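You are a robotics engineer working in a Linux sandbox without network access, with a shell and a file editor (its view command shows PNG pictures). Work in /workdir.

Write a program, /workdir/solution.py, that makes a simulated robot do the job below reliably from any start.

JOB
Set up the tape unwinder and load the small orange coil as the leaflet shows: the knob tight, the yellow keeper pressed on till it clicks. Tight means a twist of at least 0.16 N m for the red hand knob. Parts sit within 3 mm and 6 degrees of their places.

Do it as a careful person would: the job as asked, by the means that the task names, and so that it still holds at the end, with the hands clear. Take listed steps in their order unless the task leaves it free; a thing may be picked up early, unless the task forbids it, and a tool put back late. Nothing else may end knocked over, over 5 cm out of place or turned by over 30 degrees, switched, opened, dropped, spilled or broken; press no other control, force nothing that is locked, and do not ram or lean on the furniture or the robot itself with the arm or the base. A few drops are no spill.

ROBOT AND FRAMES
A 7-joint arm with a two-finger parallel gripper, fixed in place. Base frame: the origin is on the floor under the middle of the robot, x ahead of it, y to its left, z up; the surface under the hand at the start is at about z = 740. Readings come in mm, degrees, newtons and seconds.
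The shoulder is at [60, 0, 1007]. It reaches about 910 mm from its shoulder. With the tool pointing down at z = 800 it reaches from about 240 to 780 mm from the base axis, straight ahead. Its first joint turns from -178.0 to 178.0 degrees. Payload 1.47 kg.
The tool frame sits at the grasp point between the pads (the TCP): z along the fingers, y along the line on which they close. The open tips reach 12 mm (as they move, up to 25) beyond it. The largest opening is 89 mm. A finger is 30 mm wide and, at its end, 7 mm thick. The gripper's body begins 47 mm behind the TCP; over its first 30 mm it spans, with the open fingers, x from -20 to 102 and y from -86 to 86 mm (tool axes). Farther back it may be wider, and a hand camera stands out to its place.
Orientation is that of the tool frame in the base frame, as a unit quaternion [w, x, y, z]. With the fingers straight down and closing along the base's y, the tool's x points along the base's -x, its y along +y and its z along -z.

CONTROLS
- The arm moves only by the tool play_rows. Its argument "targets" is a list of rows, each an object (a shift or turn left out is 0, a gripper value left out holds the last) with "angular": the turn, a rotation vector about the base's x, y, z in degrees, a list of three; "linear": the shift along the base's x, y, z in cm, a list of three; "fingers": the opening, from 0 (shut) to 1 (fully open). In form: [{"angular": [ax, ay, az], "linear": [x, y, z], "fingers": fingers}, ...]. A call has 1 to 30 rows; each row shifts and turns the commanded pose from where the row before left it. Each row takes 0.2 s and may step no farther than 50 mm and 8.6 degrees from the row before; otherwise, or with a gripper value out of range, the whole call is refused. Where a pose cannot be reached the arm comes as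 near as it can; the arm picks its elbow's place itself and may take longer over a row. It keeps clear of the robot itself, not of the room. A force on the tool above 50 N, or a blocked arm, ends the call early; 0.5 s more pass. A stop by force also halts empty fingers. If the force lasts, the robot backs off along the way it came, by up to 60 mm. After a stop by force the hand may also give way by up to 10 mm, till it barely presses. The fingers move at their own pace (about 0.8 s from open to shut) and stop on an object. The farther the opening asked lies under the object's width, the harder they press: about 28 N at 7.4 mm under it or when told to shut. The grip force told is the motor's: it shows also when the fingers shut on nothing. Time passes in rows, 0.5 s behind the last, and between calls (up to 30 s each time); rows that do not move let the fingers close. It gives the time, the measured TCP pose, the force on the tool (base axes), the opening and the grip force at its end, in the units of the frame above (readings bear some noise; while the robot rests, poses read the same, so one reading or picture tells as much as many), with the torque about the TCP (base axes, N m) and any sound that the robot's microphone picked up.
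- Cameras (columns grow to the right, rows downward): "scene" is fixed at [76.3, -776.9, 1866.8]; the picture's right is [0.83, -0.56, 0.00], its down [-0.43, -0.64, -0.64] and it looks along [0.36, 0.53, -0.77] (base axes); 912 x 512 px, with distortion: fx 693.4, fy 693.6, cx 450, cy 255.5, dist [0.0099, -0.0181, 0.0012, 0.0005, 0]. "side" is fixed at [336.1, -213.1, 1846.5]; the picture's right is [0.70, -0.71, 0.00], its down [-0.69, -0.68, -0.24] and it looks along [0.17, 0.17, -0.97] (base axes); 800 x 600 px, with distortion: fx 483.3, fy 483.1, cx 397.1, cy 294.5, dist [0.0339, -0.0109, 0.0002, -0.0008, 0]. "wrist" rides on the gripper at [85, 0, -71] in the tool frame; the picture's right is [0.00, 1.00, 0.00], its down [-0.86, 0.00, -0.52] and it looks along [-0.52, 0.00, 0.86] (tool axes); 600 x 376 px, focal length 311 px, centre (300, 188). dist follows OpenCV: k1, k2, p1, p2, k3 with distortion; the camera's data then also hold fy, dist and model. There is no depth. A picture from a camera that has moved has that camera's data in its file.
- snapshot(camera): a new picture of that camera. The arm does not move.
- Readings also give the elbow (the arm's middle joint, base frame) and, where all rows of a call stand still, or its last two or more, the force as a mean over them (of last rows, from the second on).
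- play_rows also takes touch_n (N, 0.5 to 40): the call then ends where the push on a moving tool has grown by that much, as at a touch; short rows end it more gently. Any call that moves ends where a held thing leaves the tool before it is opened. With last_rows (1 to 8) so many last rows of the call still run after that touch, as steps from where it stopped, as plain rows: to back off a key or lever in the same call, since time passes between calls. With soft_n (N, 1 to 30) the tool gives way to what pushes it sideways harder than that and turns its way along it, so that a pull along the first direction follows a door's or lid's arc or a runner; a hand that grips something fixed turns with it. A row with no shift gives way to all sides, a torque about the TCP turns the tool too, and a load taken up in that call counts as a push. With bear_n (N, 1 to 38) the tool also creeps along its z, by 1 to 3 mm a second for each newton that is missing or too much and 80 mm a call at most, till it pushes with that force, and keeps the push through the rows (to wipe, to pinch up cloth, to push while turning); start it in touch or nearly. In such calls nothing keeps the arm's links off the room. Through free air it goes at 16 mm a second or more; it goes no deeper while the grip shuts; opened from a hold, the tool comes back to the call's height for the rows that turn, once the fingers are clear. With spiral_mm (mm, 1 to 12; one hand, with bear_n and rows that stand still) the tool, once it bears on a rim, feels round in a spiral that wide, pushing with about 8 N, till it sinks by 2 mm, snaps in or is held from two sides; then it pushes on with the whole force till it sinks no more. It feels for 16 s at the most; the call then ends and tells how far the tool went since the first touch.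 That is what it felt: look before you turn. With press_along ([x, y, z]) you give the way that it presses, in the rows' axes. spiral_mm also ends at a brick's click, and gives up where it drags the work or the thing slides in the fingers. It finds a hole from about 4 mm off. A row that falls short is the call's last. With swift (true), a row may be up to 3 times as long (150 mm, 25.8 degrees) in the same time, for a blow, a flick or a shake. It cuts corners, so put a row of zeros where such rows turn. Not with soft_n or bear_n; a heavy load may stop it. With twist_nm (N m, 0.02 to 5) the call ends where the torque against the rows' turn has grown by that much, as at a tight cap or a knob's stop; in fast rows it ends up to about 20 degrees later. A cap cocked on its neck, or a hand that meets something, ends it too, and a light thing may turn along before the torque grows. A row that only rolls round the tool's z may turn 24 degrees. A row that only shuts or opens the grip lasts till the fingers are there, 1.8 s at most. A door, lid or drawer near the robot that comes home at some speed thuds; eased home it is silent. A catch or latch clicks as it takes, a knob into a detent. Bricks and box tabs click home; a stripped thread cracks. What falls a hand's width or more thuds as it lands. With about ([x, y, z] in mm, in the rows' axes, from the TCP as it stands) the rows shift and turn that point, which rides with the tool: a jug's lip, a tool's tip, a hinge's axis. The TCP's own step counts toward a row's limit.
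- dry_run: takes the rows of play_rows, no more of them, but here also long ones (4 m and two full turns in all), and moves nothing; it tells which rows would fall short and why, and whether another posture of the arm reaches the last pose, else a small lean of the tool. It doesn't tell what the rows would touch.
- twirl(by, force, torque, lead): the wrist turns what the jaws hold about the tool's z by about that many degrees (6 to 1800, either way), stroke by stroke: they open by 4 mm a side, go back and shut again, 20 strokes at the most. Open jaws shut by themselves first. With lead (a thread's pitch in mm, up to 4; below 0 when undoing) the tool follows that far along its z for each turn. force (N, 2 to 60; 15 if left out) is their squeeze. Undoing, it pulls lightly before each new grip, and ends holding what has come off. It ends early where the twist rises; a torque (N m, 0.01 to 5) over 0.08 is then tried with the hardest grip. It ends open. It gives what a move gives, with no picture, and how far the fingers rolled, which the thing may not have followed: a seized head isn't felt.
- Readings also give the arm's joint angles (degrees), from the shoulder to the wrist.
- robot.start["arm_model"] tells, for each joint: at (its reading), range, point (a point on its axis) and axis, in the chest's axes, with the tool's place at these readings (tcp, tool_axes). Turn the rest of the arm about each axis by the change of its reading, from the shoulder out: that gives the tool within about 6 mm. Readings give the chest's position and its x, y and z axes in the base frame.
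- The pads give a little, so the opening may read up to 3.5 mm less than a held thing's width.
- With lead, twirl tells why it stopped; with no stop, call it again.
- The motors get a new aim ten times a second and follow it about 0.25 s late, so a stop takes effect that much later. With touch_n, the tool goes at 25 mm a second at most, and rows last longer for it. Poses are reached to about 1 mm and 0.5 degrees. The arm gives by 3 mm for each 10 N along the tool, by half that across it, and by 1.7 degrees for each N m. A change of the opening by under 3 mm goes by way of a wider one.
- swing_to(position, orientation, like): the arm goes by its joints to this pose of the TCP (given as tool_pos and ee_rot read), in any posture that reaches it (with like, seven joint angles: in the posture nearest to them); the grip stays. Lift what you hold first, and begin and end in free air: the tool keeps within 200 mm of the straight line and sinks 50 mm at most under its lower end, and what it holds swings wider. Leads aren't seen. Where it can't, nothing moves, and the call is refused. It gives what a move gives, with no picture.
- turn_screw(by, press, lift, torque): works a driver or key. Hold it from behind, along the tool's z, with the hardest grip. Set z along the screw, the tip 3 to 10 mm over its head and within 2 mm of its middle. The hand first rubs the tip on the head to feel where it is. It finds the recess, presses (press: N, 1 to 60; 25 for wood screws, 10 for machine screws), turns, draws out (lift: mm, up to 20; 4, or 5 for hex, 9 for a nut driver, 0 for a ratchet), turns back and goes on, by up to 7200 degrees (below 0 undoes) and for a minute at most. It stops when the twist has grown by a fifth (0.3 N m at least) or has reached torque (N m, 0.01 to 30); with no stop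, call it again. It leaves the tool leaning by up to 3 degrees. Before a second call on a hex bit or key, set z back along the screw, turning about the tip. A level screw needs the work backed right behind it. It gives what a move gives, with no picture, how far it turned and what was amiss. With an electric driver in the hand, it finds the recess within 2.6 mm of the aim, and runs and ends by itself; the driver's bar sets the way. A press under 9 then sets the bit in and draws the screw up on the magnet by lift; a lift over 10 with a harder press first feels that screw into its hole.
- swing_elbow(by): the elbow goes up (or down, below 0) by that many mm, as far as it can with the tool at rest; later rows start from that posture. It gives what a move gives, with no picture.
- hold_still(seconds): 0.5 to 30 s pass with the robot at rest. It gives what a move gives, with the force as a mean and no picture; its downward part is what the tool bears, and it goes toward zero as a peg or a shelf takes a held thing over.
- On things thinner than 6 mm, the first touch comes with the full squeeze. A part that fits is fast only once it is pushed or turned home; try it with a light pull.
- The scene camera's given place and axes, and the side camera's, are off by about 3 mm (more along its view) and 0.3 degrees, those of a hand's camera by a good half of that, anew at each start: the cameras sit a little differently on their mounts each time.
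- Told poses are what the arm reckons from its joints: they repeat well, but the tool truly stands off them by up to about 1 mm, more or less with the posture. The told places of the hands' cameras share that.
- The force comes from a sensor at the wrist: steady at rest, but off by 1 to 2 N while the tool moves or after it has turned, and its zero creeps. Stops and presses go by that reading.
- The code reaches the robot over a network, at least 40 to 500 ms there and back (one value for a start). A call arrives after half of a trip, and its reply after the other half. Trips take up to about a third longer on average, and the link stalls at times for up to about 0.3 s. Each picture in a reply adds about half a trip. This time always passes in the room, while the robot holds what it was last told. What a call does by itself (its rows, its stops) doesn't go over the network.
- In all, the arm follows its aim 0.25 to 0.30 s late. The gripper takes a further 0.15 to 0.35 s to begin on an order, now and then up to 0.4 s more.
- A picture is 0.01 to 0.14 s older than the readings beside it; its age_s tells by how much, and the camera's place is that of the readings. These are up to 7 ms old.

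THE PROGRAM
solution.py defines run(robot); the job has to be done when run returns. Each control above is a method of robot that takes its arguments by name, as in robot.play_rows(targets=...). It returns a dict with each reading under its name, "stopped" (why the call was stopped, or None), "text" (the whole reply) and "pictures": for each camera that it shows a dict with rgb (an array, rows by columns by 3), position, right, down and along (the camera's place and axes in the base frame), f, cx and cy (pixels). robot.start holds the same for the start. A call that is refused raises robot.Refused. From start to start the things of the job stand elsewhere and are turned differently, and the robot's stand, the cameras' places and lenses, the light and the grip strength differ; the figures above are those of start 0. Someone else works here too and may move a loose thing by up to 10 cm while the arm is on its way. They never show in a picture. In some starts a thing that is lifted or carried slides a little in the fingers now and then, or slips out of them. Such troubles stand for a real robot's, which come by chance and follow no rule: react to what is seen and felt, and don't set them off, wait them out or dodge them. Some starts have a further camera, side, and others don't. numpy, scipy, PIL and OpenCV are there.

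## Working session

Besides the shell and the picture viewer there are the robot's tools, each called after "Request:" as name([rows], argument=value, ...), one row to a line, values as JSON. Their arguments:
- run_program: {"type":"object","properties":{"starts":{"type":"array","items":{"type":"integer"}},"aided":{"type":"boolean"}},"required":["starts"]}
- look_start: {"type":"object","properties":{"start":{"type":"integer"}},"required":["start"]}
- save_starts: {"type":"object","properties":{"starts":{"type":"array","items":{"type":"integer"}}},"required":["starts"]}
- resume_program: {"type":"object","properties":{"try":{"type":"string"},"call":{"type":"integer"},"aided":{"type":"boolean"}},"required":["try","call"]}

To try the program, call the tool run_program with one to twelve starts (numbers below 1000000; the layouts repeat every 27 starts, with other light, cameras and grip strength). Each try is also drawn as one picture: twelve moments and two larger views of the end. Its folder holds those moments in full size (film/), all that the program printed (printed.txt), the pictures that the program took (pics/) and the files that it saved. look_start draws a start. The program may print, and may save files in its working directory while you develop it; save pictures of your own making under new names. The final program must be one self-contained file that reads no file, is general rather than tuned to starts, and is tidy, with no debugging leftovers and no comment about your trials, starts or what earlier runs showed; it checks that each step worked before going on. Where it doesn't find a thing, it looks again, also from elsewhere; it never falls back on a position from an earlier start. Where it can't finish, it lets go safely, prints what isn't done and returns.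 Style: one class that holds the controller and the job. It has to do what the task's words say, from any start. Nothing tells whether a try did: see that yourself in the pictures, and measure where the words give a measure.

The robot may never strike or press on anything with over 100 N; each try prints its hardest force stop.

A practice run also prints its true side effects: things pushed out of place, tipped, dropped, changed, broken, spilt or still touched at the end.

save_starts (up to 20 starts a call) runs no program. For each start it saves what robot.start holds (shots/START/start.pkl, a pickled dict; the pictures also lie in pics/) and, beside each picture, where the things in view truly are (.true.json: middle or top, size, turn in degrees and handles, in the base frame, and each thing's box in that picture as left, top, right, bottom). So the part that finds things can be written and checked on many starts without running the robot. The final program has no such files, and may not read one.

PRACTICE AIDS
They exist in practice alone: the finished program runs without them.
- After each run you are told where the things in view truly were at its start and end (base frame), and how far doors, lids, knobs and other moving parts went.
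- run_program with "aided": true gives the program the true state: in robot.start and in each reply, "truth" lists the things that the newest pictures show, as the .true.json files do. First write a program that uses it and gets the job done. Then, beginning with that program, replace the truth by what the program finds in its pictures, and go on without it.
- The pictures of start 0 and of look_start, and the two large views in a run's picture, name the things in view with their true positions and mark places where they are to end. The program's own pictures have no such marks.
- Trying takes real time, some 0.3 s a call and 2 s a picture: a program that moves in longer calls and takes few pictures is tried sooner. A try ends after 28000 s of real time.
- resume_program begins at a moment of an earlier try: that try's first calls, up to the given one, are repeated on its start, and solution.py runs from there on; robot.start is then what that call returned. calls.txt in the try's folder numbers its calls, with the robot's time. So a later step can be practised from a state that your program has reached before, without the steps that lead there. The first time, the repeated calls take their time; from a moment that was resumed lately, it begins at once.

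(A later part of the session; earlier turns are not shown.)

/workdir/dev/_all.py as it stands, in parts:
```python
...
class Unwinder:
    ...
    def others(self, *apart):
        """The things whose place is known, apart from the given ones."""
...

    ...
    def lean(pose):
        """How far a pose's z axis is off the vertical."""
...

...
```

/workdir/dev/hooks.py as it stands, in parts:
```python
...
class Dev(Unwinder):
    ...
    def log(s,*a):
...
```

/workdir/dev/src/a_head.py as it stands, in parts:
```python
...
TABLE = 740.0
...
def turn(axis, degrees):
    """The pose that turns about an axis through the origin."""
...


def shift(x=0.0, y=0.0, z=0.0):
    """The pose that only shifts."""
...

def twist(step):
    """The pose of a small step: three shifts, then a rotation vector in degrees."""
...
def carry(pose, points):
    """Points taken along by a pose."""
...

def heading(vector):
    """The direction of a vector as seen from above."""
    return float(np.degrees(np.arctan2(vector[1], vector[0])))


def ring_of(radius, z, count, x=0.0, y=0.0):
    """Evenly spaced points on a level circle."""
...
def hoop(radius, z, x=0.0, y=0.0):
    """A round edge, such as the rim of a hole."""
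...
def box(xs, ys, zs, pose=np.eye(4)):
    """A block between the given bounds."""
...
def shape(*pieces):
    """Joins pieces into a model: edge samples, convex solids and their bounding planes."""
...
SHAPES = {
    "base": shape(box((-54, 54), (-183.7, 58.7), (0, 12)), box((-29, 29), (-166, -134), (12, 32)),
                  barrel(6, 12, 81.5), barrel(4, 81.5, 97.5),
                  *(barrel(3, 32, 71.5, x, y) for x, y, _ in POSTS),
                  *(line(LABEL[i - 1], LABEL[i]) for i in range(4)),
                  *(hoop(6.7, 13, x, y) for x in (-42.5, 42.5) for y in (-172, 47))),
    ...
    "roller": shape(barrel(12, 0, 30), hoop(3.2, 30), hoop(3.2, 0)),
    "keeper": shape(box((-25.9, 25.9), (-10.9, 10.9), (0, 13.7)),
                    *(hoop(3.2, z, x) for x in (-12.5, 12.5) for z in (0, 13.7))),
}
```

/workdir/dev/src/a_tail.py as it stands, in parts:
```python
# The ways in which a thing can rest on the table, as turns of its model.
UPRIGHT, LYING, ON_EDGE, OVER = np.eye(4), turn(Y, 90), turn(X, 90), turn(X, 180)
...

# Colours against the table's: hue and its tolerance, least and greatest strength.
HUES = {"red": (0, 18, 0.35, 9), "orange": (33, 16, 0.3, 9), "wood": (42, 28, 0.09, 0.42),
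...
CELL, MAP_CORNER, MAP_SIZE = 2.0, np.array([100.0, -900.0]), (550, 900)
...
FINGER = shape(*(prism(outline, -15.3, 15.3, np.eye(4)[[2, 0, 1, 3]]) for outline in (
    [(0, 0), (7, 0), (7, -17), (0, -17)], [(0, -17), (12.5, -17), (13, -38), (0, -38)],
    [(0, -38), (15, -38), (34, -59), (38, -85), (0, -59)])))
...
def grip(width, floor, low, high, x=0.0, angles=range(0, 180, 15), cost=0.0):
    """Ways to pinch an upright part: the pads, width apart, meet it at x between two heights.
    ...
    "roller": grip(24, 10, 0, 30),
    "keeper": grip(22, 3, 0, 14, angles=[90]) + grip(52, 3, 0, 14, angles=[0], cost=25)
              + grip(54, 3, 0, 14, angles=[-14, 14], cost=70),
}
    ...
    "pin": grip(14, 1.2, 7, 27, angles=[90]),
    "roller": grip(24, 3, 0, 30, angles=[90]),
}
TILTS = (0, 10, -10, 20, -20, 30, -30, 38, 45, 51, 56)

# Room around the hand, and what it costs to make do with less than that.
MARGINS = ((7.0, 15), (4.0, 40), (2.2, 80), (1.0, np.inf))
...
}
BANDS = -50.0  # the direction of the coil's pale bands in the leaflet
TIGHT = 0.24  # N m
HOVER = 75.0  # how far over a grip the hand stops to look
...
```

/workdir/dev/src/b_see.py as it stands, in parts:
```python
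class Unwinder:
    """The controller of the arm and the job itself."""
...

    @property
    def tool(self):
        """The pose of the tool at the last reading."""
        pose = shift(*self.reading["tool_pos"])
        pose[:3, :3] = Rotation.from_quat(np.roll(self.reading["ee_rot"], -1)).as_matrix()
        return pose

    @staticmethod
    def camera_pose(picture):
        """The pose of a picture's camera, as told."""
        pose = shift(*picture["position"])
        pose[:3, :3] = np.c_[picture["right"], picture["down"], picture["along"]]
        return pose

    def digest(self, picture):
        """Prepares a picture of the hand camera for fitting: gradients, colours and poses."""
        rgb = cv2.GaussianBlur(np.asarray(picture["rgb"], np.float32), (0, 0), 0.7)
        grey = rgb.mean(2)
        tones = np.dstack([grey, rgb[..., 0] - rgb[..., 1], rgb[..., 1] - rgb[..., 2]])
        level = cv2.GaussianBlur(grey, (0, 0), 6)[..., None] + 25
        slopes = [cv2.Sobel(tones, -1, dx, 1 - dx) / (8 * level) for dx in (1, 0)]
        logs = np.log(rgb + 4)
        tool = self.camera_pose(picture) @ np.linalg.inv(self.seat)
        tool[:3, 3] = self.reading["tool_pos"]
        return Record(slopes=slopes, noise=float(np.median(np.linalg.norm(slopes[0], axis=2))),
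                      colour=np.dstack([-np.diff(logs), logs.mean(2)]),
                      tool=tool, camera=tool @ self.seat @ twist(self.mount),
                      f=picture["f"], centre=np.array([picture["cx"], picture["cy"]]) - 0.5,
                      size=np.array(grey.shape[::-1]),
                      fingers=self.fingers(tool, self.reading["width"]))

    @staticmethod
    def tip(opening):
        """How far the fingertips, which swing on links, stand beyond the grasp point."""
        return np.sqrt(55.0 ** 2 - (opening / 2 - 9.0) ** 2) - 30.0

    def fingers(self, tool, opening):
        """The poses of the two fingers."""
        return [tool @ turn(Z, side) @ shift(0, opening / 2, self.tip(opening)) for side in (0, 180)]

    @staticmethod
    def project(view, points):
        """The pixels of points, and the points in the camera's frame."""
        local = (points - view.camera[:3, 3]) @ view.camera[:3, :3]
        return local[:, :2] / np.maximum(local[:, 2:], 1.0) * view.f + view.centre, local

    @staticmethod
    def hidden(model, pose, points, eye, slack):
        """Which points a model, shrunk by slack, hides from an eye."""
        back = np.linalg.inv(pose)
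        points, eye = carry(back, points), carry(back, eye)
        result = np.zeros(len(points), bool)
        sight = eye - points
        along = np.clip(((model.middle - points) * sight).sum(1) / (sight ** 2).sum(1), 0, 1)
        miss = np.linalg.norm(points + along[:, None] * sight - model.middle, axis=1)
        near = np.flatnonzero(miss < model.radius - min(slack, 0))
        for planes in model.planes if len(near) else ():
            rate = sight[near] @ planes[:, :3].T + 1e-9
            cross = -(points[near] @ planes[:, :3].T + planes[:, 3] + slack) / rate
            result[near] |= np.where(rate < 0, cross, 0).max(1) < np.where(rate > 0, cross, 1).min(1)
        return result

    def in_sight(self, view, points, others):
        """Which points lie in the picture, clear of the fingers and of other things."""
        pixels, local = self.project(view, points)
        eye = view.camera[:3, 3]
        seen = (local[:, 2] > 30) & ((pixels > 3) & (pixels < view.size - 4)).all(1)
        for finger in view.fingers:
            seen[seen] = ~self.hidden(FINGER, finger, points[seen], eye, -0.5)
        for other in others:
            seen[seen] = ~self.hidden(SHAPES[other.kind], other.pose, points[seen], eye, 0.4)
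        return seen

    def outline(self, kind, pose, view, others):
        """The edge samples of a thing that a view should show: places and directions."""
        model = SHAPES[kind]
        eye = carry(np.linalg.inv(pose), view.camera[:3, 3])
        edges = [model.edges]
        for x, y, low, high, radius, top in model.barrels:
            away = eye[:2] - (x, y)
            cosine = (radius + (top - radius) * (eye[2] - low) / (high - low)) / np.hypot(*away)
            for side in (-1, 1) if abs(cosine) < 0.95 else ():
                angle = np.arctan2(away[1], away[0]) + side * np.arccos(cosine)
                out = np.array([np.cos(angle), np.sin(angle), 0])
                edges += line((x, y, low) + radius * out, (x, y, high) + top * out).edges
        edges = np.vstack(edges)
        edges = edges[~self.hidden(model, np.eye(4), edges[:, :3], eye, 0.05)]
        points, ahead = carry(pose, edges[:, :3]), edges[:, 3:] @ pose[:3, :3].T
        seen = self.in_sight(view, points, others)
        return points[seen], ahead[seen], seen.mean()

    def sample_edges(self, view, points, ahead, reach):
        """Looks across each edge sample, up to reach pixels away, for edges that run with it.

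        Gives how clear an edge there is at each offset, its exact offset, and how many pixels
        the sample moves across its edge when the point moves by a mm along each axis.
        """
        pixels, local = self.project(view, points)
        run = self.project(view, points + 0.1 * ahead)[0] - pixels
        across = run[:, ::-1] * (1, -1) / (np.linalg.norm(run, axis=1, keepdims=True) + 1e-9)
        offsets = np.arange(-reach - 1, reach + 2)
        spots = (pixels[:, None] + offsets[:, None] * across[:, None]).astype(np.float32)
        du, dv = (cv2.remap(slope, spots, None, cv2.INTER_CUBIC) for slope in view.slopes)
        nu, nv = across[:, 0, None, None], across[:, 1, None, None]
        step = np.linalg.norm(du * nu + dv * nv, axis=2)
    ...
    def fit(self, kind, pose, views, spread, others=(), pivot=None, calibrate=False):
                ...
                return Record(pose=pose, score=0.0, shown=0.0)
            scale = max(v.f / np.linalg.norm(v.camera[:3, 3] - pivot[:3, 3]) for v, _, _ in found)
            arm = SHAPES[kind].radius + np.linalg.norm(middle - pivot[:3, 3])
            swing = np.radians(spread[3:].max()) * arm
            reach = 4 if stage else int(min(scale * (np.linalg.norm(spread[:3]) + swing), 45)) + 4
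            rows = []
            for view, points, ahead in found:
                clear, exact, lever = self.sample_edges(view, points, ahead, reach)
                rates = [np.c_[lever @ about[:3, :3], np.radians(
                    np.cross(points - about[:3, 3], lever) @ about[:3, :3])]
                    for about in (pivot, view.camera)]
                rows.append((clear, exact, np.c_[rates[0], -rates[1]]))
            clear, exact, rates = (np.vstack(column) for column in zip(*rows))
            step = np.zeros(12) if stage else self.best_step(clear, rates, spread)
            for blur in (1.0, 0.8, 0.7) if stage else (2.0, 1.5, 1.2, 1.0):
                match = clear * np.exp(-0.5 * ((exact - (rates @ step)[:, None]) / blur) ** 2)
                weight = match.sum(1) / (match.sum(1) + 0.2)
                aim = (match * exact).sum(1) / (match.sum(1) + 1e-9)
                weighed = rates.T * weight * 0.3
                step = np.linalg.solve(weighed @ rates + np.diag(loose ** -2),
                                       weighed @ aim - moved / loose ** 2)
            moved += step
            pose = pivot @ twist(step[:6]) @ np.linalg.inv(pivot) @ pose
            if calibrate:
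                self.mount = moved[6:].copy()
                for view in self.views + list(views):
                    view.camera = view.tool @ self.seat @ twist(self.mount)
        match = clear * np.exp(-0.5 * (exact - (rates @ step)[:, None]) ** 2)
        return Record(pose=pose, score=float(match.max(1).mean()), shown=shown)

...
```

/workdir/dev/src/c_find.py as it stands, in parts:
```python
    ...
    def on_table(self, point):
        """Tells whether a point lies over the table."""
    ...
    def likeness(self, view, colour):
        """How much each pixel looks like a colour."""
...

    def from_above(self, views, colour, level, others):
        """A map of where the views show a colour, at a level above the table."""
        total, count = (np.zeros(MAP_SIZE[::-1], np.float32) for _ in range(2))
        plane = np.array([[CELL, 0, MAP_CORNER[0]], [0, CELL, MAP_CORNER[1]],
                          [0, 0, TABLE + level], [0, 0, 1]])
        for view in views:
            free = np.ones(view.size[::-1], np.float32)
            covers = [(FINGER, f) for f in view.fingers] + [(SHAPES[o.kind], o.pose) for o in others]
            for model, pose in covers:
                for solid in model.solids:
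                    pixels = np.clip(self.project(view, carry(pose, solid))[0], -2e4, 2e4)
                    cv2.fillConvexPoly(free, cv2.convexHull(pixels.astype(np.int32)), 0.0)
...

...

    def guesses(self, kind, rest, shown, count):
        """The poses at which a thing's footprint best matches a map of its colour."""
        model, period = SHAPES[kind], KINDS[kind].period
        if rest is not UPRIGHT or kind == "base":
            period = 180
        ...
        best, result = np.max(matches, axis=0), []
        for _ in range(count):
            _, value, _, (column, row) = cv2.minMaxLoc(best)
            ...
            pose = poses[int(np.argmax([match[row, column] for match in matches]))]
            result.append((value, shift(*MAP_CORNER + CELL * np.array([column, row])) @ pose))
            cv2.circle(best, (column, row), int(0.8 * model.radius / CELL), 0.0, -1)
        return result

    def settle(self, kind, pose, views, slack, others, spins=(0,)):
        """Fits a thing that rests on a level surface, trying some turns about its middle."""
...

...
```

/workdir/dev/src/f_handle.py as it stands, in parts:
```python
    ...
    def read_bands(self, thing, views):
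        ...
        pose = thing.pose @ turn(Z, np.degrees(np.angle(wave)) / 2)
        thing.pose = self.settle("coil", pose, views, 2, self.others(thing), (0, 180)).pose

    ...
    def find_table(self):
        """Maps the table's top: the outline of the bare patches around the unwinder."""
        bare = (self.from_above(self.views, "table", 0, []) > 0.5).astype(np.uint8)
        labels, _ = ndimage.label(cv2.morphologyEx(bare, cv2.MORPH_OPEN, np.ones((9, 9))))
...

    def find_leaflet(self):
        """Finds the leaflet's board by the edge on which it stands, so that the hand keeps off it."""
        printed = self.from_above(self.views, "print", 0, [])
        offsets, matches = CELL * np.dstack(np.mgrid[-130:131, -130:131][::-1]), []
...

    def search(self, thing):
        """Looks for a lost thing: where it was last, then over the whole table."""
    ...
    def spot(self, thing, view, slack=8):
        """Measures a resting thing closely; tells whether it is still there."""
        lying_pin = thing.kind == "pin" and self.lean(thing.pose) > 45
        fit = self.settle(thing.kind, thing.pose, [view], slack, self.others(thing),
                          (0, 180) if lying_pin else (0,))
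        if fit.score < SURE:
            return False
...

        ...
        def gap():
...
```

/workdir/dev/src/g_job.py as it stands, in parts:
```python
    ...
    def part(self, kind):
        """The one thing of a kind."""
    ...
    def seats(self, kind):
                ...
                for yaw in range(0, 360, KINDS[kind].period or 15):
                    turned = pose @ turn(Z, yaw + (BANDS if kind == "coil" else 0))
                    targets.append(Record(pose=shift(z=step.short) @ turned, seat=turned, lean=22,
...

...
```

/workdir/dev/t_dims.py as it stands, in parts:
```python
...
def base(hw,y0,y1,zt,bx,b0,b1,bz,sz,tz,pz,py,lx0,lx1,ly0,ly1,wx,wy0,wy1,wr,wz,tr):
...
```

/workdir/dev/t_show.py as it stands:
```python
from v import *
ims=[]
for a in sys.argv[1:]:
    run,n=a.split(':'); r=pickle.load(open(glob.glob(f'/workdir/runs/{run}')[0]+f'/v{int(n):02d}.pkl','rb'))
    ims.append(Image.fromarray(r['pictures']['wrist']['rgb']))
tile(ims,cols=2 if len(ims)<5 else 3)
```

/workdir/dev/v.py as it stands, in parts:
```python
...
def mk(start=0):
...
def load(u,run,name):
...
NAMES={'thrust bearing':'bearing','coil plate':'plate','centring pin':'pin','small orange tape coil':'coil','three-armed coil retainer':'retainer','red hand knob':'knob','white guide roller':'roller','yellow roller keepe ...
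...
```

View /workdir/dev/z.png

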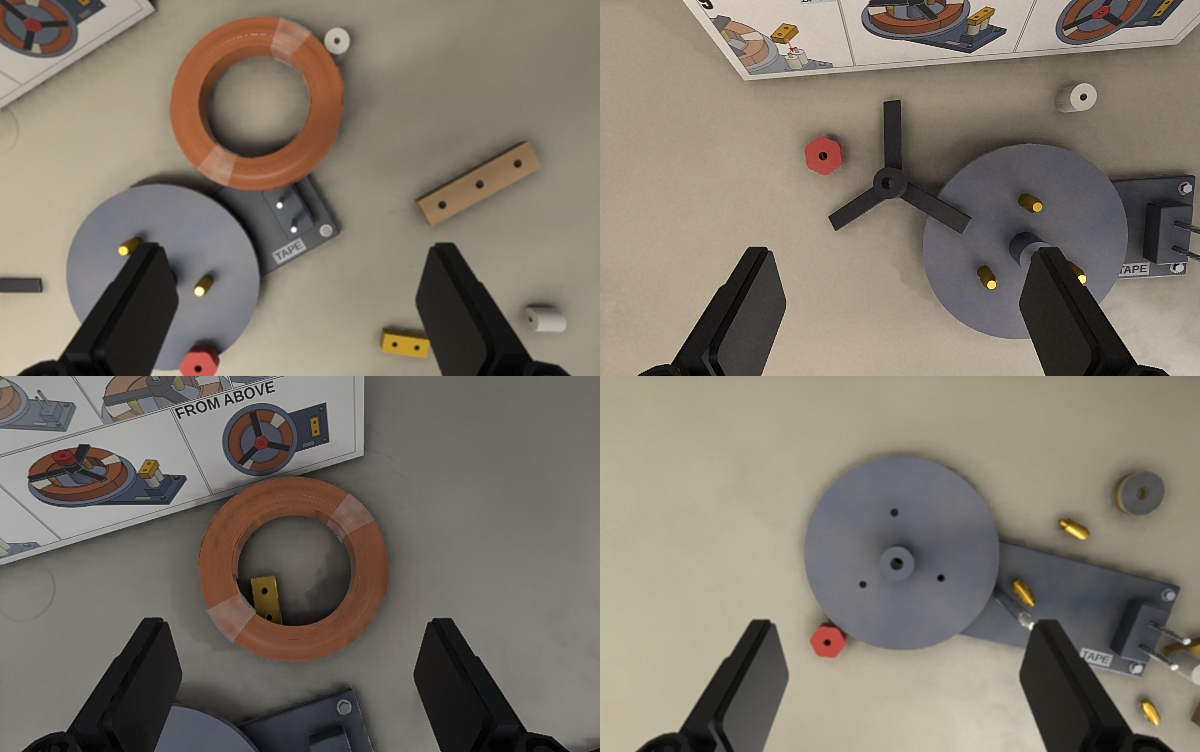

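```bash
cd /workdir; cp -r dev/src dev/src_016; python3 - <<'EOF'
import re
def sub(fn,a,b):
    s=open(fn).read(); assert s.count(a)==1,(fn,a,s.count(a)); open(fn,'w').write(s.replace(a,b))
# keeper model along y
sub('dev/src/a_head.py','''shape(box((-25.9, 25.9), (-10.9, 10.9), (0, 13.7)),
                    *(hoop(3.2, z, x) for x in (-12.5, 12.5) for z in (0, 13.7))),''','''shape(box((-10.9, 10.9), (-25.9, 25.9), (0, 13.7)),
                    *(hoop(3.2, z, 0, y) for y in (-12.5, 12.5) for z in (0, 13.7))),''')
sub('dev/src/a_head.py','''def heading(vector):''','''def about(frame, step):
    """A step that is given in a frame of its own, as seen from the base."""
    return frame @ step @ np.linalg.inv(frame)


def heading(vector):''')
s=open('dev/src/a_tail.py').read()
i=s.index('# The ways in which a thing can rest'); j=s.index('# Colours against')
s=s[:i]+'''# The ways in which a thing can rest, as turns of its model.
UPRIGHT, LYING, OVER = np.eye(4), turn(Y, 90), turn(X, 180)

# How many there are, their colour, the height at which it shows from above, the turn after which
# the model repeats (0: round) and the ways in which it may land. Big things come first.
KINDS = {
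    "base": Record(count=1, colour="blue", level=12, period=360, rests=[UPRIGHT]),
    "plate": Record(count=1, colour="blue", level=8, period=120, rests=[UPRIGHT]),
    "coil": Record(count=1, colour="orange", level=22, period=0, rests=[UPRIGHT]),
    "retainer": Record(count=1, colour="black", level=4, period=120, rests=[UPRIGHT]),
    "strip": Record(count=1, colour="wood", level=14, period=180, rests=[UPRIGHT]),
    "keeper": Record(count=1, colour="yellow", level=14, period=180, rests=[UPRIGHT, LYING]),
    "knob": Record(count=1, colour="red", level=18, period=60, rests=[UPRIGHT, LYING, OVER]),
    "bearing": Record(count=1, colour="steel", level=16, period=0, rests=[UPRIGHT, LYING]),
    "roller": Record(count=2, colour="white", level=27, period=0, rests=[UPRIGHT, LYING]),
    "pin": Record(count=3, colour="yellow", level=14, period=0, rests=[UPRIGHT, LYING]),
}

# Heights over the table at which a fallen part is looked for, and the slopes it is tried at.
FLOORS = (0, 13, 24, 37, 52, 68, 86)
SLOPES = [np.eye(4)] + [turn(axis, 15) for axis in ring_of(1.0, 0.0, 6)]

'''+s[j:]
s=s.replace('''    "keeper": grip(22, 3, 0, 14, angles=[90]) + grip(52, 3, 0, 14, angles=[0], cost=25)
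              + grip(54, 3, 0, 14, angles=[-14, 14], cost=70),''','''    "keeper": grip(22, 3, 0, 14, angles=[0]) + grip(52, 3, 0, 14, angles=[90], cost=25)
              + grip(54, 3, 0, 14, angles=[76, 104], cost=70),''')
s=s.replace('''    "roller": grip(24, 3, 0, 30, angles=[90]),
''','''    "roller": grip(24, 3, 0, 30, angles=[90]),
    "keeper": grip(52, 3, 0, 14, angles=[90]),
    "knob": grip(37, 5, 5, 18, angles=[90]),
    "bearing": grip(42, 8, 0, 16, angles=[90]),
''')
s=s.replace('''BANDS = -50.0  # the direction of the coil's pale bands in the leaflet
''','''YAWS = {"coil": -50.0, "keeper": 90.0}  # how the leaflet shows these models turned
''')
open('dev/src/a_tail.py','w').write(s)
sub('dev/src/g_job.py','yaw + (BANDS if kind == "coil" else 0)','yaw + YAWS.get(kind, 0)')
s=open('dev/src/c_find.py').read()
i=s.index('    def from_above'); j=s.index('    @staticmethod\n    def resting')
s=s[:i]+'''    def from_above(self, views, colour, level, covers=()):
        """A map of where the views show a colour at a level above the table, past some solids."""
        total, count = (np.zeros(MAP_SIZE[::-1], np.float32) for _ in range(2))
        plane = np.array([[CELL, 0, MAP_CORNER[0]], [0, CELL, MAP_CORNER[1]],
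                          [0, 0, TABLE + level], [0, 0, 1]])
        for view in views:
            free = np.ones(view.size[::-1], np.float32)
            for solid in [*covers, *(carry(f, solid) for f in view.fingers for solid in FINGER.solids)]:
                pixels = np.clip(self.project(view, solid)[0], -2e4, 2e4)
                cv2.fillConvexPoly(free, cv2.convexHull(pixels.astype(np.int32)), 0.0)
            free = cv2.erode(free, np.ones((5, 5)))
            lens = np.array([[view.f, 0, view.centre[0]], [0, view.f, view.centre[1]], [0, 0, 1]])
            to_pixels = lens @ np.linalg.inv(view.camera)[:3] @ plane
            for layer, image in ((total, free * self.likeness(view, colour)), (count, free)):
                layer += cv2.warpPerspective(image.astype(np.float32), to_pixels, MAP_SIZE,
                                             flags=cv2.INTER_LINEAR | cv2.WARP_INVERSE_MAP)
        return total / np.maximum(count, 0.5)

    @staticmethod
    def covers(kind, floor, others):
        """The solids of known things that could hide a thing on a floor, or be taken for it."""
        result = []
        for other in others:
            alike = other.kind not in KINDS or KINDS[other.kind].colour == KINDS[kind].colour
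            solids = (carry(other.pose, solid) for solid in SHAPES[other.kind].solids)
            result += [solid for solid in solids if alike or solid[:, 2].max() > TABLE + floor + 3]
        return result

'''+s[j:]
i=s.index('    def settle')
s=s[:i]+'''    @staticmethod
    def bed(kind, pose):
        """A frame in a thing's middle that is level if the thing is, and else slopes with it."""
        axis = pose[:3, 2]
        up = axis * axis[2] if abs(axis[2]) > 0.7 else Z - axis * axis[2]
        hinge = np.cross(Z, up / np.linalg.norm(up))
        sine = np.linalg.norm(hinge) + 1e-9
        return shift(*carry(pose, SHAPES[kind].middle)) @ turn(hinge / sine, np.degrees(np.arcsin(sine)))

    def settle(self, kind, pose, views, slack, others, spin=False):
        """Fits a resting thing along its bed; with spin, its turn there is tried anew."""
        upright = abs(pose[2, 2]) > 0.7
        swing = min(20, np.degrees(slack / SHAPES[kind].radius) + 4)
        if upright:
            swing *= KINDS[kind].period > 0
            yaws = {"base": (0, 180), "coil": (0, 180), "plate": range(0, 120, 10), "knob": (0, 20, 40)}
        else:
            yaws = {"pin": (0, 180), "knob": (0, 180)}
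        bed = self.bed(kind, pose)
        fits = [self.fit(kind, about(bed, turn(Z, yaw)) @ pose, views, (slack, slack, 0, 0, 0, swing),
                         others, bed) for yaw in (yaws.get(kind, (0,)) if spin else (0,))]
        return max(fits, key=lambda fit: fit.score)

    @staticmethod
    def distinct(kind, finds):
        """The surest of some finds at each place, the surest first."""
        kept, model = [], SHAPES[kind]
        for find in sorted(finds, key=lambda find: -find.rank):
            gaps = (carry(find.pose, model.middle) - carry(k.pose, model.middle) for k in kept)
            if all(np.linalg.norm(gap[:2]) > 0.85 * model.radius for gap in gaps):
                kept.append(find)
        return kept

    def detect(self, kind, views, others):
        """All the places where the views show a thing of a kind on the table, the surest first."""
        sort, found = KINDS[kind], []
        shown = self.from_above(views, sort.colour, sort.level, self.covers(kind, 0, others))
        for rest in sort.rests[:2 if sort.count > 1 else 1]:
            for guess in self.guesses(kind, rest, shown):
                fit = self.settle(kind, guess.pose, views, 7, others, spin=True)
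                fit.rank = fit.score + 0.3 * guess.rank + 0.1 * (kind == "pin" and rest is LYING)
                if fit.rank > 0.55 and (kind == "base" or self.on_table(fit.pose[:3, 3])):
                    found.append(fit)
        return self.distinct(kind, found)

    @staticmethod
    def floor_under(point, others):
        """The height of the highest top that lies under a point."""
        tops = [TABLE]
        for other in others:
            model = SHAPES[other.kind]
            for solid, planes in zip(model.solids, model.planes):
                top = carry(other.pose, solid)[:, 2].max()
                inside = np.linalg.inv(other.pose) @ (*point[:2], top - 1, 1)
                if top < point[2] and (planes @ inside).max() < 0:
                    tops.append(top)
        return max(tops)

    def tumble(self, kind, pose, views, others):
        """Fits a thing that may lie aslant or on top of others; it is taken as level if it can be."""
        fits = []
        for slope in SLOPES:
            fit = Record(pose=about(self.bed(kind, pose), slope) @ pose)
            for spread in ((8, 8, 12, 0, 0, 0), (2, 2, 2, 10, 10, 10), (3, 3, 3, 4, 4, 4)):
                fit = self.fit(kind, fit.pose, views, spread, others)
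            fits.append(fit)
        aslant = max(fits, key=lambda fit: fit.score).pose
        bed = self.bed(kind, aslant)
        level = shift(*bed[:3, 3]) @ np.linalg.inv(bed) @ aslant
        drop = carry(level, SHAPES[kind].corners)[:, 2].min() - self.floor_under(bed[:3, 3], others)
        aslant, level = (self.settle(kind, start, views, 3, others, spin=True)
                         for start in (aslant, shift(z=-drop) @ level))
        aslant.score -= 0.06
        return max(level, aslant, key=lambda fit: fit.score)

    def locate(self, kind, views, others):
        """All the places where the views show a thing of a kind in any pose, the surest first."""
        sort, found = KINDS[kind], []
        maps = [self.from_above(views, sort.colour, floor + sort.level, self.covers(kind, floor, others))
                for floor in FLOORS]
        for rest in sort.rests:
            guesses = [guess for floor, shown in zip(FLOORS, maps)
                       for guess in self.guesses(kind, rest, shown, floor)
                       if self.on_table(guess.pose[:3, 3])]
            for guess in self.distinct(kind, guesses)[:3]:
                fit = self.tumble(kind, guess.pose, views, others)
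                fit.rank = fit.score + 0.3 * guess.rank
                found.append(fit)
        return self.distinct(kind, found)
'''
s=s.replace('''    def guesses(self, kind, rest, shown, count):
        """The poses at which a thing's footprint best matches a map of its colour."""
        model, period = SHAPES[kind], KINDS[kind].period
        if rest is not UPRIGHT or kind == "base":''','''    def guesses(self, kind, rest, shown, floor=0):
        """The poses on a floor at which a thing's footprint best matches a map of its colour."""
        model, period = SHAPES[kind], KINDS[kind].period
        if rest is LYING or kind == "base":''')
s=s.replace('for _ in range(count):','for _ in range(KINDS[kind].count + 3):')
s=s.replace('''            result.append((value, shift(*MAP_CORNER + CELL * np.array([column, row])) @ pose))
''','''            place = shift(*MAP_CORNER + CELL * np.array([column, row]), floor)
            result.append(Record(pose=place @ pose, rank=value))
''')
open('dev/src/c_find.py','w').write(s)
sub('dev/src/f_handle.py','self.others(thing), (0, 180)).pose','self.others(thing), spin=True).pose')
sub('dev/src/f_handle.py','"table", 0, [])','"table", 0)')
sub('dev/src/f_handle.py','"print", 0, [])','"print", 0)')
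sub('dev/src/f_handle.py','''        lying_pin = thing.kind == "pin" and self.lean(thing.pose) > 45
        fit = self.settle(thing.kind, thing.pose, [view], slack, self.others(thing),
                          (0, 180) if lying_pin else (0,))
''','''        fit = self.settle(thing.kind, thing.pose, [view], slack, self.others(thing),
                          spin=self.lean(thing.pose) > 45)
''')
s=open('dev/src/b_see.py').read()
s=s.replace('''np.c_[lever @ about[:3, :3], np.radians(
                    np.cross(points - about[:3, 3], lever) @ about[:3, :3])]
                    for about in (pivot, view.camera)]''','''np.c_[lever @ frame[:3, :3], np.radians(
                    np.cross(points - frame[:3, 3], lever) @ frame[:3, :3])]
                    for frame in (pivot, view.camera)]''').replace('pose = pivot @ twist(step[:6]) @ np.linalg.inv(pivot) @ pose','pose = about(pivot, twist(step[:6])) @ pose')
open('dev/src/b_see.py','w').write(s)
EOF
cat > dev/t_loc.py <<'EOF'
from v import *
import re,os
def state(u,v,run):
    e=v.extra; u.mount=e['mount']; u.table_tint=e['tint']; u.things=[Record(**t) for t in e['things']]
    if run<'018':
        for t in u.things:
            if t.kind=='keeper' and t.pose is not None and not getattr(t,'dropped',0): t.pose=t.pose@turn(Z,90)
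    u.base=u.part('base')
def setup(run):
    u=mk(); st=pickle.load(open(f'/workdir/runs/{run}/v00.pkl','rb'))['extra']['start']; u=Unwinder(Record(start=st))
    v=load(u,run,'v12'); state(u,v,run); u.views=[load(u,run,f'v{i:02d}') for i in range(7)]; u.find_table(); return u
if __name__=='__main__':
  for run in sorted(os.path.basename(p) for p in glob.glob('/workdir/runs/'+sys.argv[1])):
    u=setup(run)
    for l in open(f'/workdir/runs/{run}/log.txt'):
        m=re.search(r'DROP (\w+) (\d+) (\[.*?\]) (\d+)',l)
        if not m or (len(sys.argv)>2 and m[1] not in sys.argv[2:]): continue
        kind,n,c,tilt=m[1],int(m[2]),np.array(eval(m[3])),int(m[4]); out=f'{run[9:]} {kind} v{n} z{c[2]:.0f} t{tilt}:'
        for k in (0,3):
            vs=[load(u,run,f'v{n+k+i:02d}') for i in range(3)]; state(u,vs[0],run)
            tr=[t for t in vs[1].truth+vs[0].truth+vs[2].truth if NAMES.get(t['name'])==kind]; c=np.array(min(tr,key=lambda t:np.linalg.norm(t['centre']-c))['centre'])
            t0=time.time(); f=u.locate(kind,vs,u.others())
            if not f: out+=' | none'; continue
            d=carry(f[0].pose,SHAPES[kind].middle)-c
            out+=f" | {'OK ' if np.linalg.norm(d)<3 else 'BAD'} {d.round().astype(int).tolist()} t{np.degrees(np.arccos(np.clip(f[0].pose[2,2],-1,1))):.0f} {f[0].score:.2f}/{f[0].rank:.2f}"+(f' 2nd {f[1].score:.2f}/{f[1].rank:.2f}' if len(f)>1 else '')+f' {time.time()-t0:.0f}s'
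        print(out,flush=True)
EOF
cd dev; export OMP_NUM_THREADS=1 OPENBLAS_NUM_THREADS=1; (python3 t_loc.py '017_start1[578]' > /tmp/a.txt 2>&1 & python3 t_loc.py '017_start[12][903]' > /tmp/b.txt 2>&1; wait); cat /tmp/a.txt /tmp/b.txt
```

```text
15 retainer v37 z749 t0: | OK  [0, 2, 0] t0 0.72/0.87 2nd 0.21/0.30 3s | OK  [0, 2, 0] t0 0.70/0.84 2nd 0.22/0.31 3s
15 knob v45 z785 t0: | OK  [0, 1, 0] t0 0.62/0.88 2nd 0.22/0.32 7s | OK  [0, 1, 0] t0 0.67/0.93 2nd 0.18/0.35 7s
15 roller v53 z755 t180: | OK  [0, 3, 0] t0 0.76/1.02 2nd 0.41/0.55 4s | OK  [0, 2, 0] t0 0.80/1.04 2nd 0.09/0.24 4s
15 roller v61 z751 t90: | OK  [2, 2, 1] t90 0.54/0.68 2nd 0.06/0.17 4s | OK  [1, 1, 0] t89 0.66/0.77 2nd 0.37/0.51 4s
15 keeper v69 z747 t180: | OK  [0, 2, 0] t0 0.75/1.04 2nd 0.29/0.52 6s | OK  [0, 2, 0] t0 0.74/1.02 2nd 0.33/0.42 7s
17 bearing v13 z748 t0: | OK  [0, 0, 0] t0 0.75/1.03 2nd 0.36/0.62 4s | OK  [0, 1, 0] t0 0.71/0.99 2nd 0.32/0.53 4s
17 pin v21 z747 t90: | BAD [8, 4, -2] t17 0.35/0.59 2nd 0.23/0.35 4s | OK  [0, 0, 0] t90 0.49/0.70 2nd 0.38/0.46 4s
17 pin v29 z759 t90: | OK  [-1, 0, 0] t90 0.33/0.53 2nd 0.19/0.26 4s | OK  [0, 1, 0] t90 0.35/0.56 2nd 0.15/0.21 4s
17 pin v37 z747 t90: | BAD [1, -12, 9] t22 0.43/0.65 2nd 0.13/0.23 4s | OK  [0, 0, 0] t90 0.42/0.63 2nd 0.40/0.51 5s
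17 knob v45 z750 t8: | OK  [-1, 0, 0] t7 0.57/0.83 2nd 0.13/0.24 6s | OK  [-1, 0, 0] t7 0.66/0.93 2nd 0.13/0.21 7s
17 roller v53 z769 t0: | OK  [0, 0, 0] t0 0.71/0.91 2nd 0.34/0.48 4s | OK  [0, 0, 0] t0 0.77/0.95 2nd 0.21/0.32 4s
17 roller v61 z751 t90: | BAD [-24, -214, 4] t0 0.04/0.17 2nd 0.03/0.16 4s | OK  [0, 0, 1] t90 0.62/0.81 2nd 0.22/0.41 4s
17 keeper v70 z747 t0: | OK  [0, 0, 0] t0 0.52/0.65 2nd 0.21/0.36 6s | OK  [0, 0, 0] t0 0.53/0.68 2nd 0.24/0.40 6s
17 coil v78 z751 t0: | OK  [0, 0, 0] t0 0.74/0.98 1s | OK  [0, 0, 0] t0 0.74/0.98 1s
17 plate v86 z766 t5: | OK  [0, 0, 0] t5 0.71/0.95 1s | OK  [0, 0, 0] t5 0.75/0.99 2nd 0.09/0.15 2s
18 knob v33 z749 t0: | OK  [0, 1, 0] t0 0.70/0.97 2nd 0.19/0.26 6s | OK  [0, 1, 0] t0 0.73/0.99 2nd 0.19/0.41 6s
18 roller v41 z751 t90: | OK  [0, 1, 1] t90 0.70/0.90 2nd 0.05/0.21 4s | OK  [0, 1, 1] t90 0.75/0.95 2nd 0.09/0.22 4s
18 keeper v49 z747 t0: | OK  [-1, 1, 0] t0 0.75/1.02 2nd 0.37/0.47 7s | OK  [-1, 1, 0] t0 0.76/1.03 2nd 0.20/0.27 7s
18 coil v57 z757 t4: | OK  [0, 1, 1] t4 0.56/0.78 1s | OK  [0, 1, 1] t5 0.52/0.75 1s
19 pin v28 z747 t90: | BAD [2, 3, 0] t90 0.56/0.78 2nd 0.26/0.37 4s | BAD [3, 2, -2] t91 0.55/0.75 2nd 0.14/0.22 4s
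19 pin v36 z747 t90: | BAD [-63, 93, 3] t10 0.44/0.59 2nd 0.38/0.58 4s | BAD [3, 2, 0] t90 0.44/0.66 2nd 0.41/0.61 5s
19 pin v44 z747 t90: | BAD [2, 3, 0] t90 0.51/0.70 2nd 0.49/0.59 4s | BAD [3, 2, 0] t90 0.56/0.76 2nd 0.50/0.62 5s
19 retainer v52 z749 t0: | BAD [11, 30, 0] t0 0.66/0.85 2nd 0.25/0.35 3s | BAD [11, 30, 0] t0 0.62/0.79 2nd 0.21/0.31 3s
19 knob v61 z785 t0: | BAD [1, 3, 0] t0 0.55/0.81 2nd 0.16/0.24 7s | BAD [1, 3, 0] t0 0.60/0.86 2nd 0.19/0.27 7s
19 roller v69 z755 t0: | OK  [1, 3, 0] t0 0.68/0.90 2nd 0.07/0.23 4s | BAD [2, 2, 0] t0 0.80/1.03 2nd 0.20/0.31 4s
19 roller v77 z791 t0: | BAD [1, 3, 0] t0 0.67/0.82 2nd 0.05/0.18 4s | BAD [-112, -236, -36] t0 0.08/0.22 2nd 0.06/0.19 4s
19 keeper v85 z751 t90: | BAD [2, 3, 0] t90 0.62/0.88 2nd 0.21/0.29 7s | BAD [3, 2, -1] t90 0.67/0.93 2nd 0.27/0.35 7s
19 coil v93 z751 t0: | OK  [2, 1, 0] t0 0.73/0.95 1s | OK  [2, 1, 0] t0 0.74/0.97 1s
20 pin v21 z783 t90: | OK  [0, 0, 0] t90 0.47/0.66 2nd 0.17/0.26 5s | OK  [0, 0, 0] t90 0.51/0.71 2nd 0.16/0.22 5s
20 pin v29 z783 t90: | OK  [0, 0, 0] t90 0.44/0.64 2nd 0.45/0.51 4s | OK  [0, 0, 0] t90 0.47/0.68 2nd 0.47/0.56 5s
20 pin v37 z747 t90: | OK  [0, 0, 0] t90 0.53/0.75 2nd 0.19/0.28 4s | OK  [0, 0, 0] t90 0.56/0.78 2nd 0.16/0.23 4s
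20 retainer v45 z749 t0: | BAD [-3, 29, 0] t0 0.74/0.92 2nd 0.23/0.33 3s | BAD [-3, 28, 0] t0 0.73/0.91 2nd 0.27/0.37 3s
20 knob v53 z785 t0: | OK  [0, -1, 0] t0 0.69/0.95 2nd 0.14/0.19 7s | OK  [0, -1, 0] t0 0.75/1.01 2nd 0.19/0.28 7s
20 roller v61 z755 t0: | OK  [-1, 0, 0] t0 0.81/1.03 2nd 0.13/0.22 4s | OK  [0, 0, 0] t0 0.84/1.04 2nd 0.42/0.50 4s
20 roller v69 z751 t90: | OK  [0, -1, 1] t90 0.72/0.92 2nd 0.24/0.33 4s | OK  [-2, 0, 0] t81 0.62/0.79 2nd 0.19/0.28 4s
20 keeper v77 z747 t180: | OK  [0, 0, 0] t0 0.81/1.07 2nd 0.19/0.29 7s | OK  [0, 0, 0] t0 0.89/1.15 6s
20 coil v85 z760 t6: | OK  [0, -1, -1] t6 0.70/0.93 1s | OK  [0, -1, -1] t6 0.66/0.90 1s
23 retainer v41 z774 t23: | BAD [24, 12, -10] t23 0.63/0.82 2nd 0.24/0.33 3s | BAD [24, 12, -11] t23 0.62/0.82 2nd 0.22/0.30 3s
23 knob v49 z785 t0: | OK  [0, 0, 0] t0 0.69/0.97 2nd 0.16/0.27 6s | OK  [0, 0, 0] t0 0.73/1.00 2nd 0.18/0.26 8s
23 roller v57 z751 t90: | OK  [0, -1, 1] t90 0.80/1.02 2nd 0.22/0.36 4s | OK  [0, -1, 1] t90 0.81/1.02 2nd 0.26/0.45 4s
23 roller v65 z767 t0: | OK  [0, 0, 0] t0 0.83/1.02 2nd 0.07/0.24 4s | BAD [-195, -100, -15] t90 0.05/0.23 2nd 0.05/0.22 4s
23 keeper v73 z759 t0: | OK  [0, -1, 0] t0 0.77/0.98 2nd 0.44/0.54 7s | OK  [0, 0, 0] t0 0.82/1.05 2nd 0.30/0.37 7s
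```

```bash
cd /workdir/dev; python3 t_show.py 017_start19:81 017_start23:69 017_start17:25 017_start19:40 017_start20:81 017_start17:62
```

```text
(no output)
```

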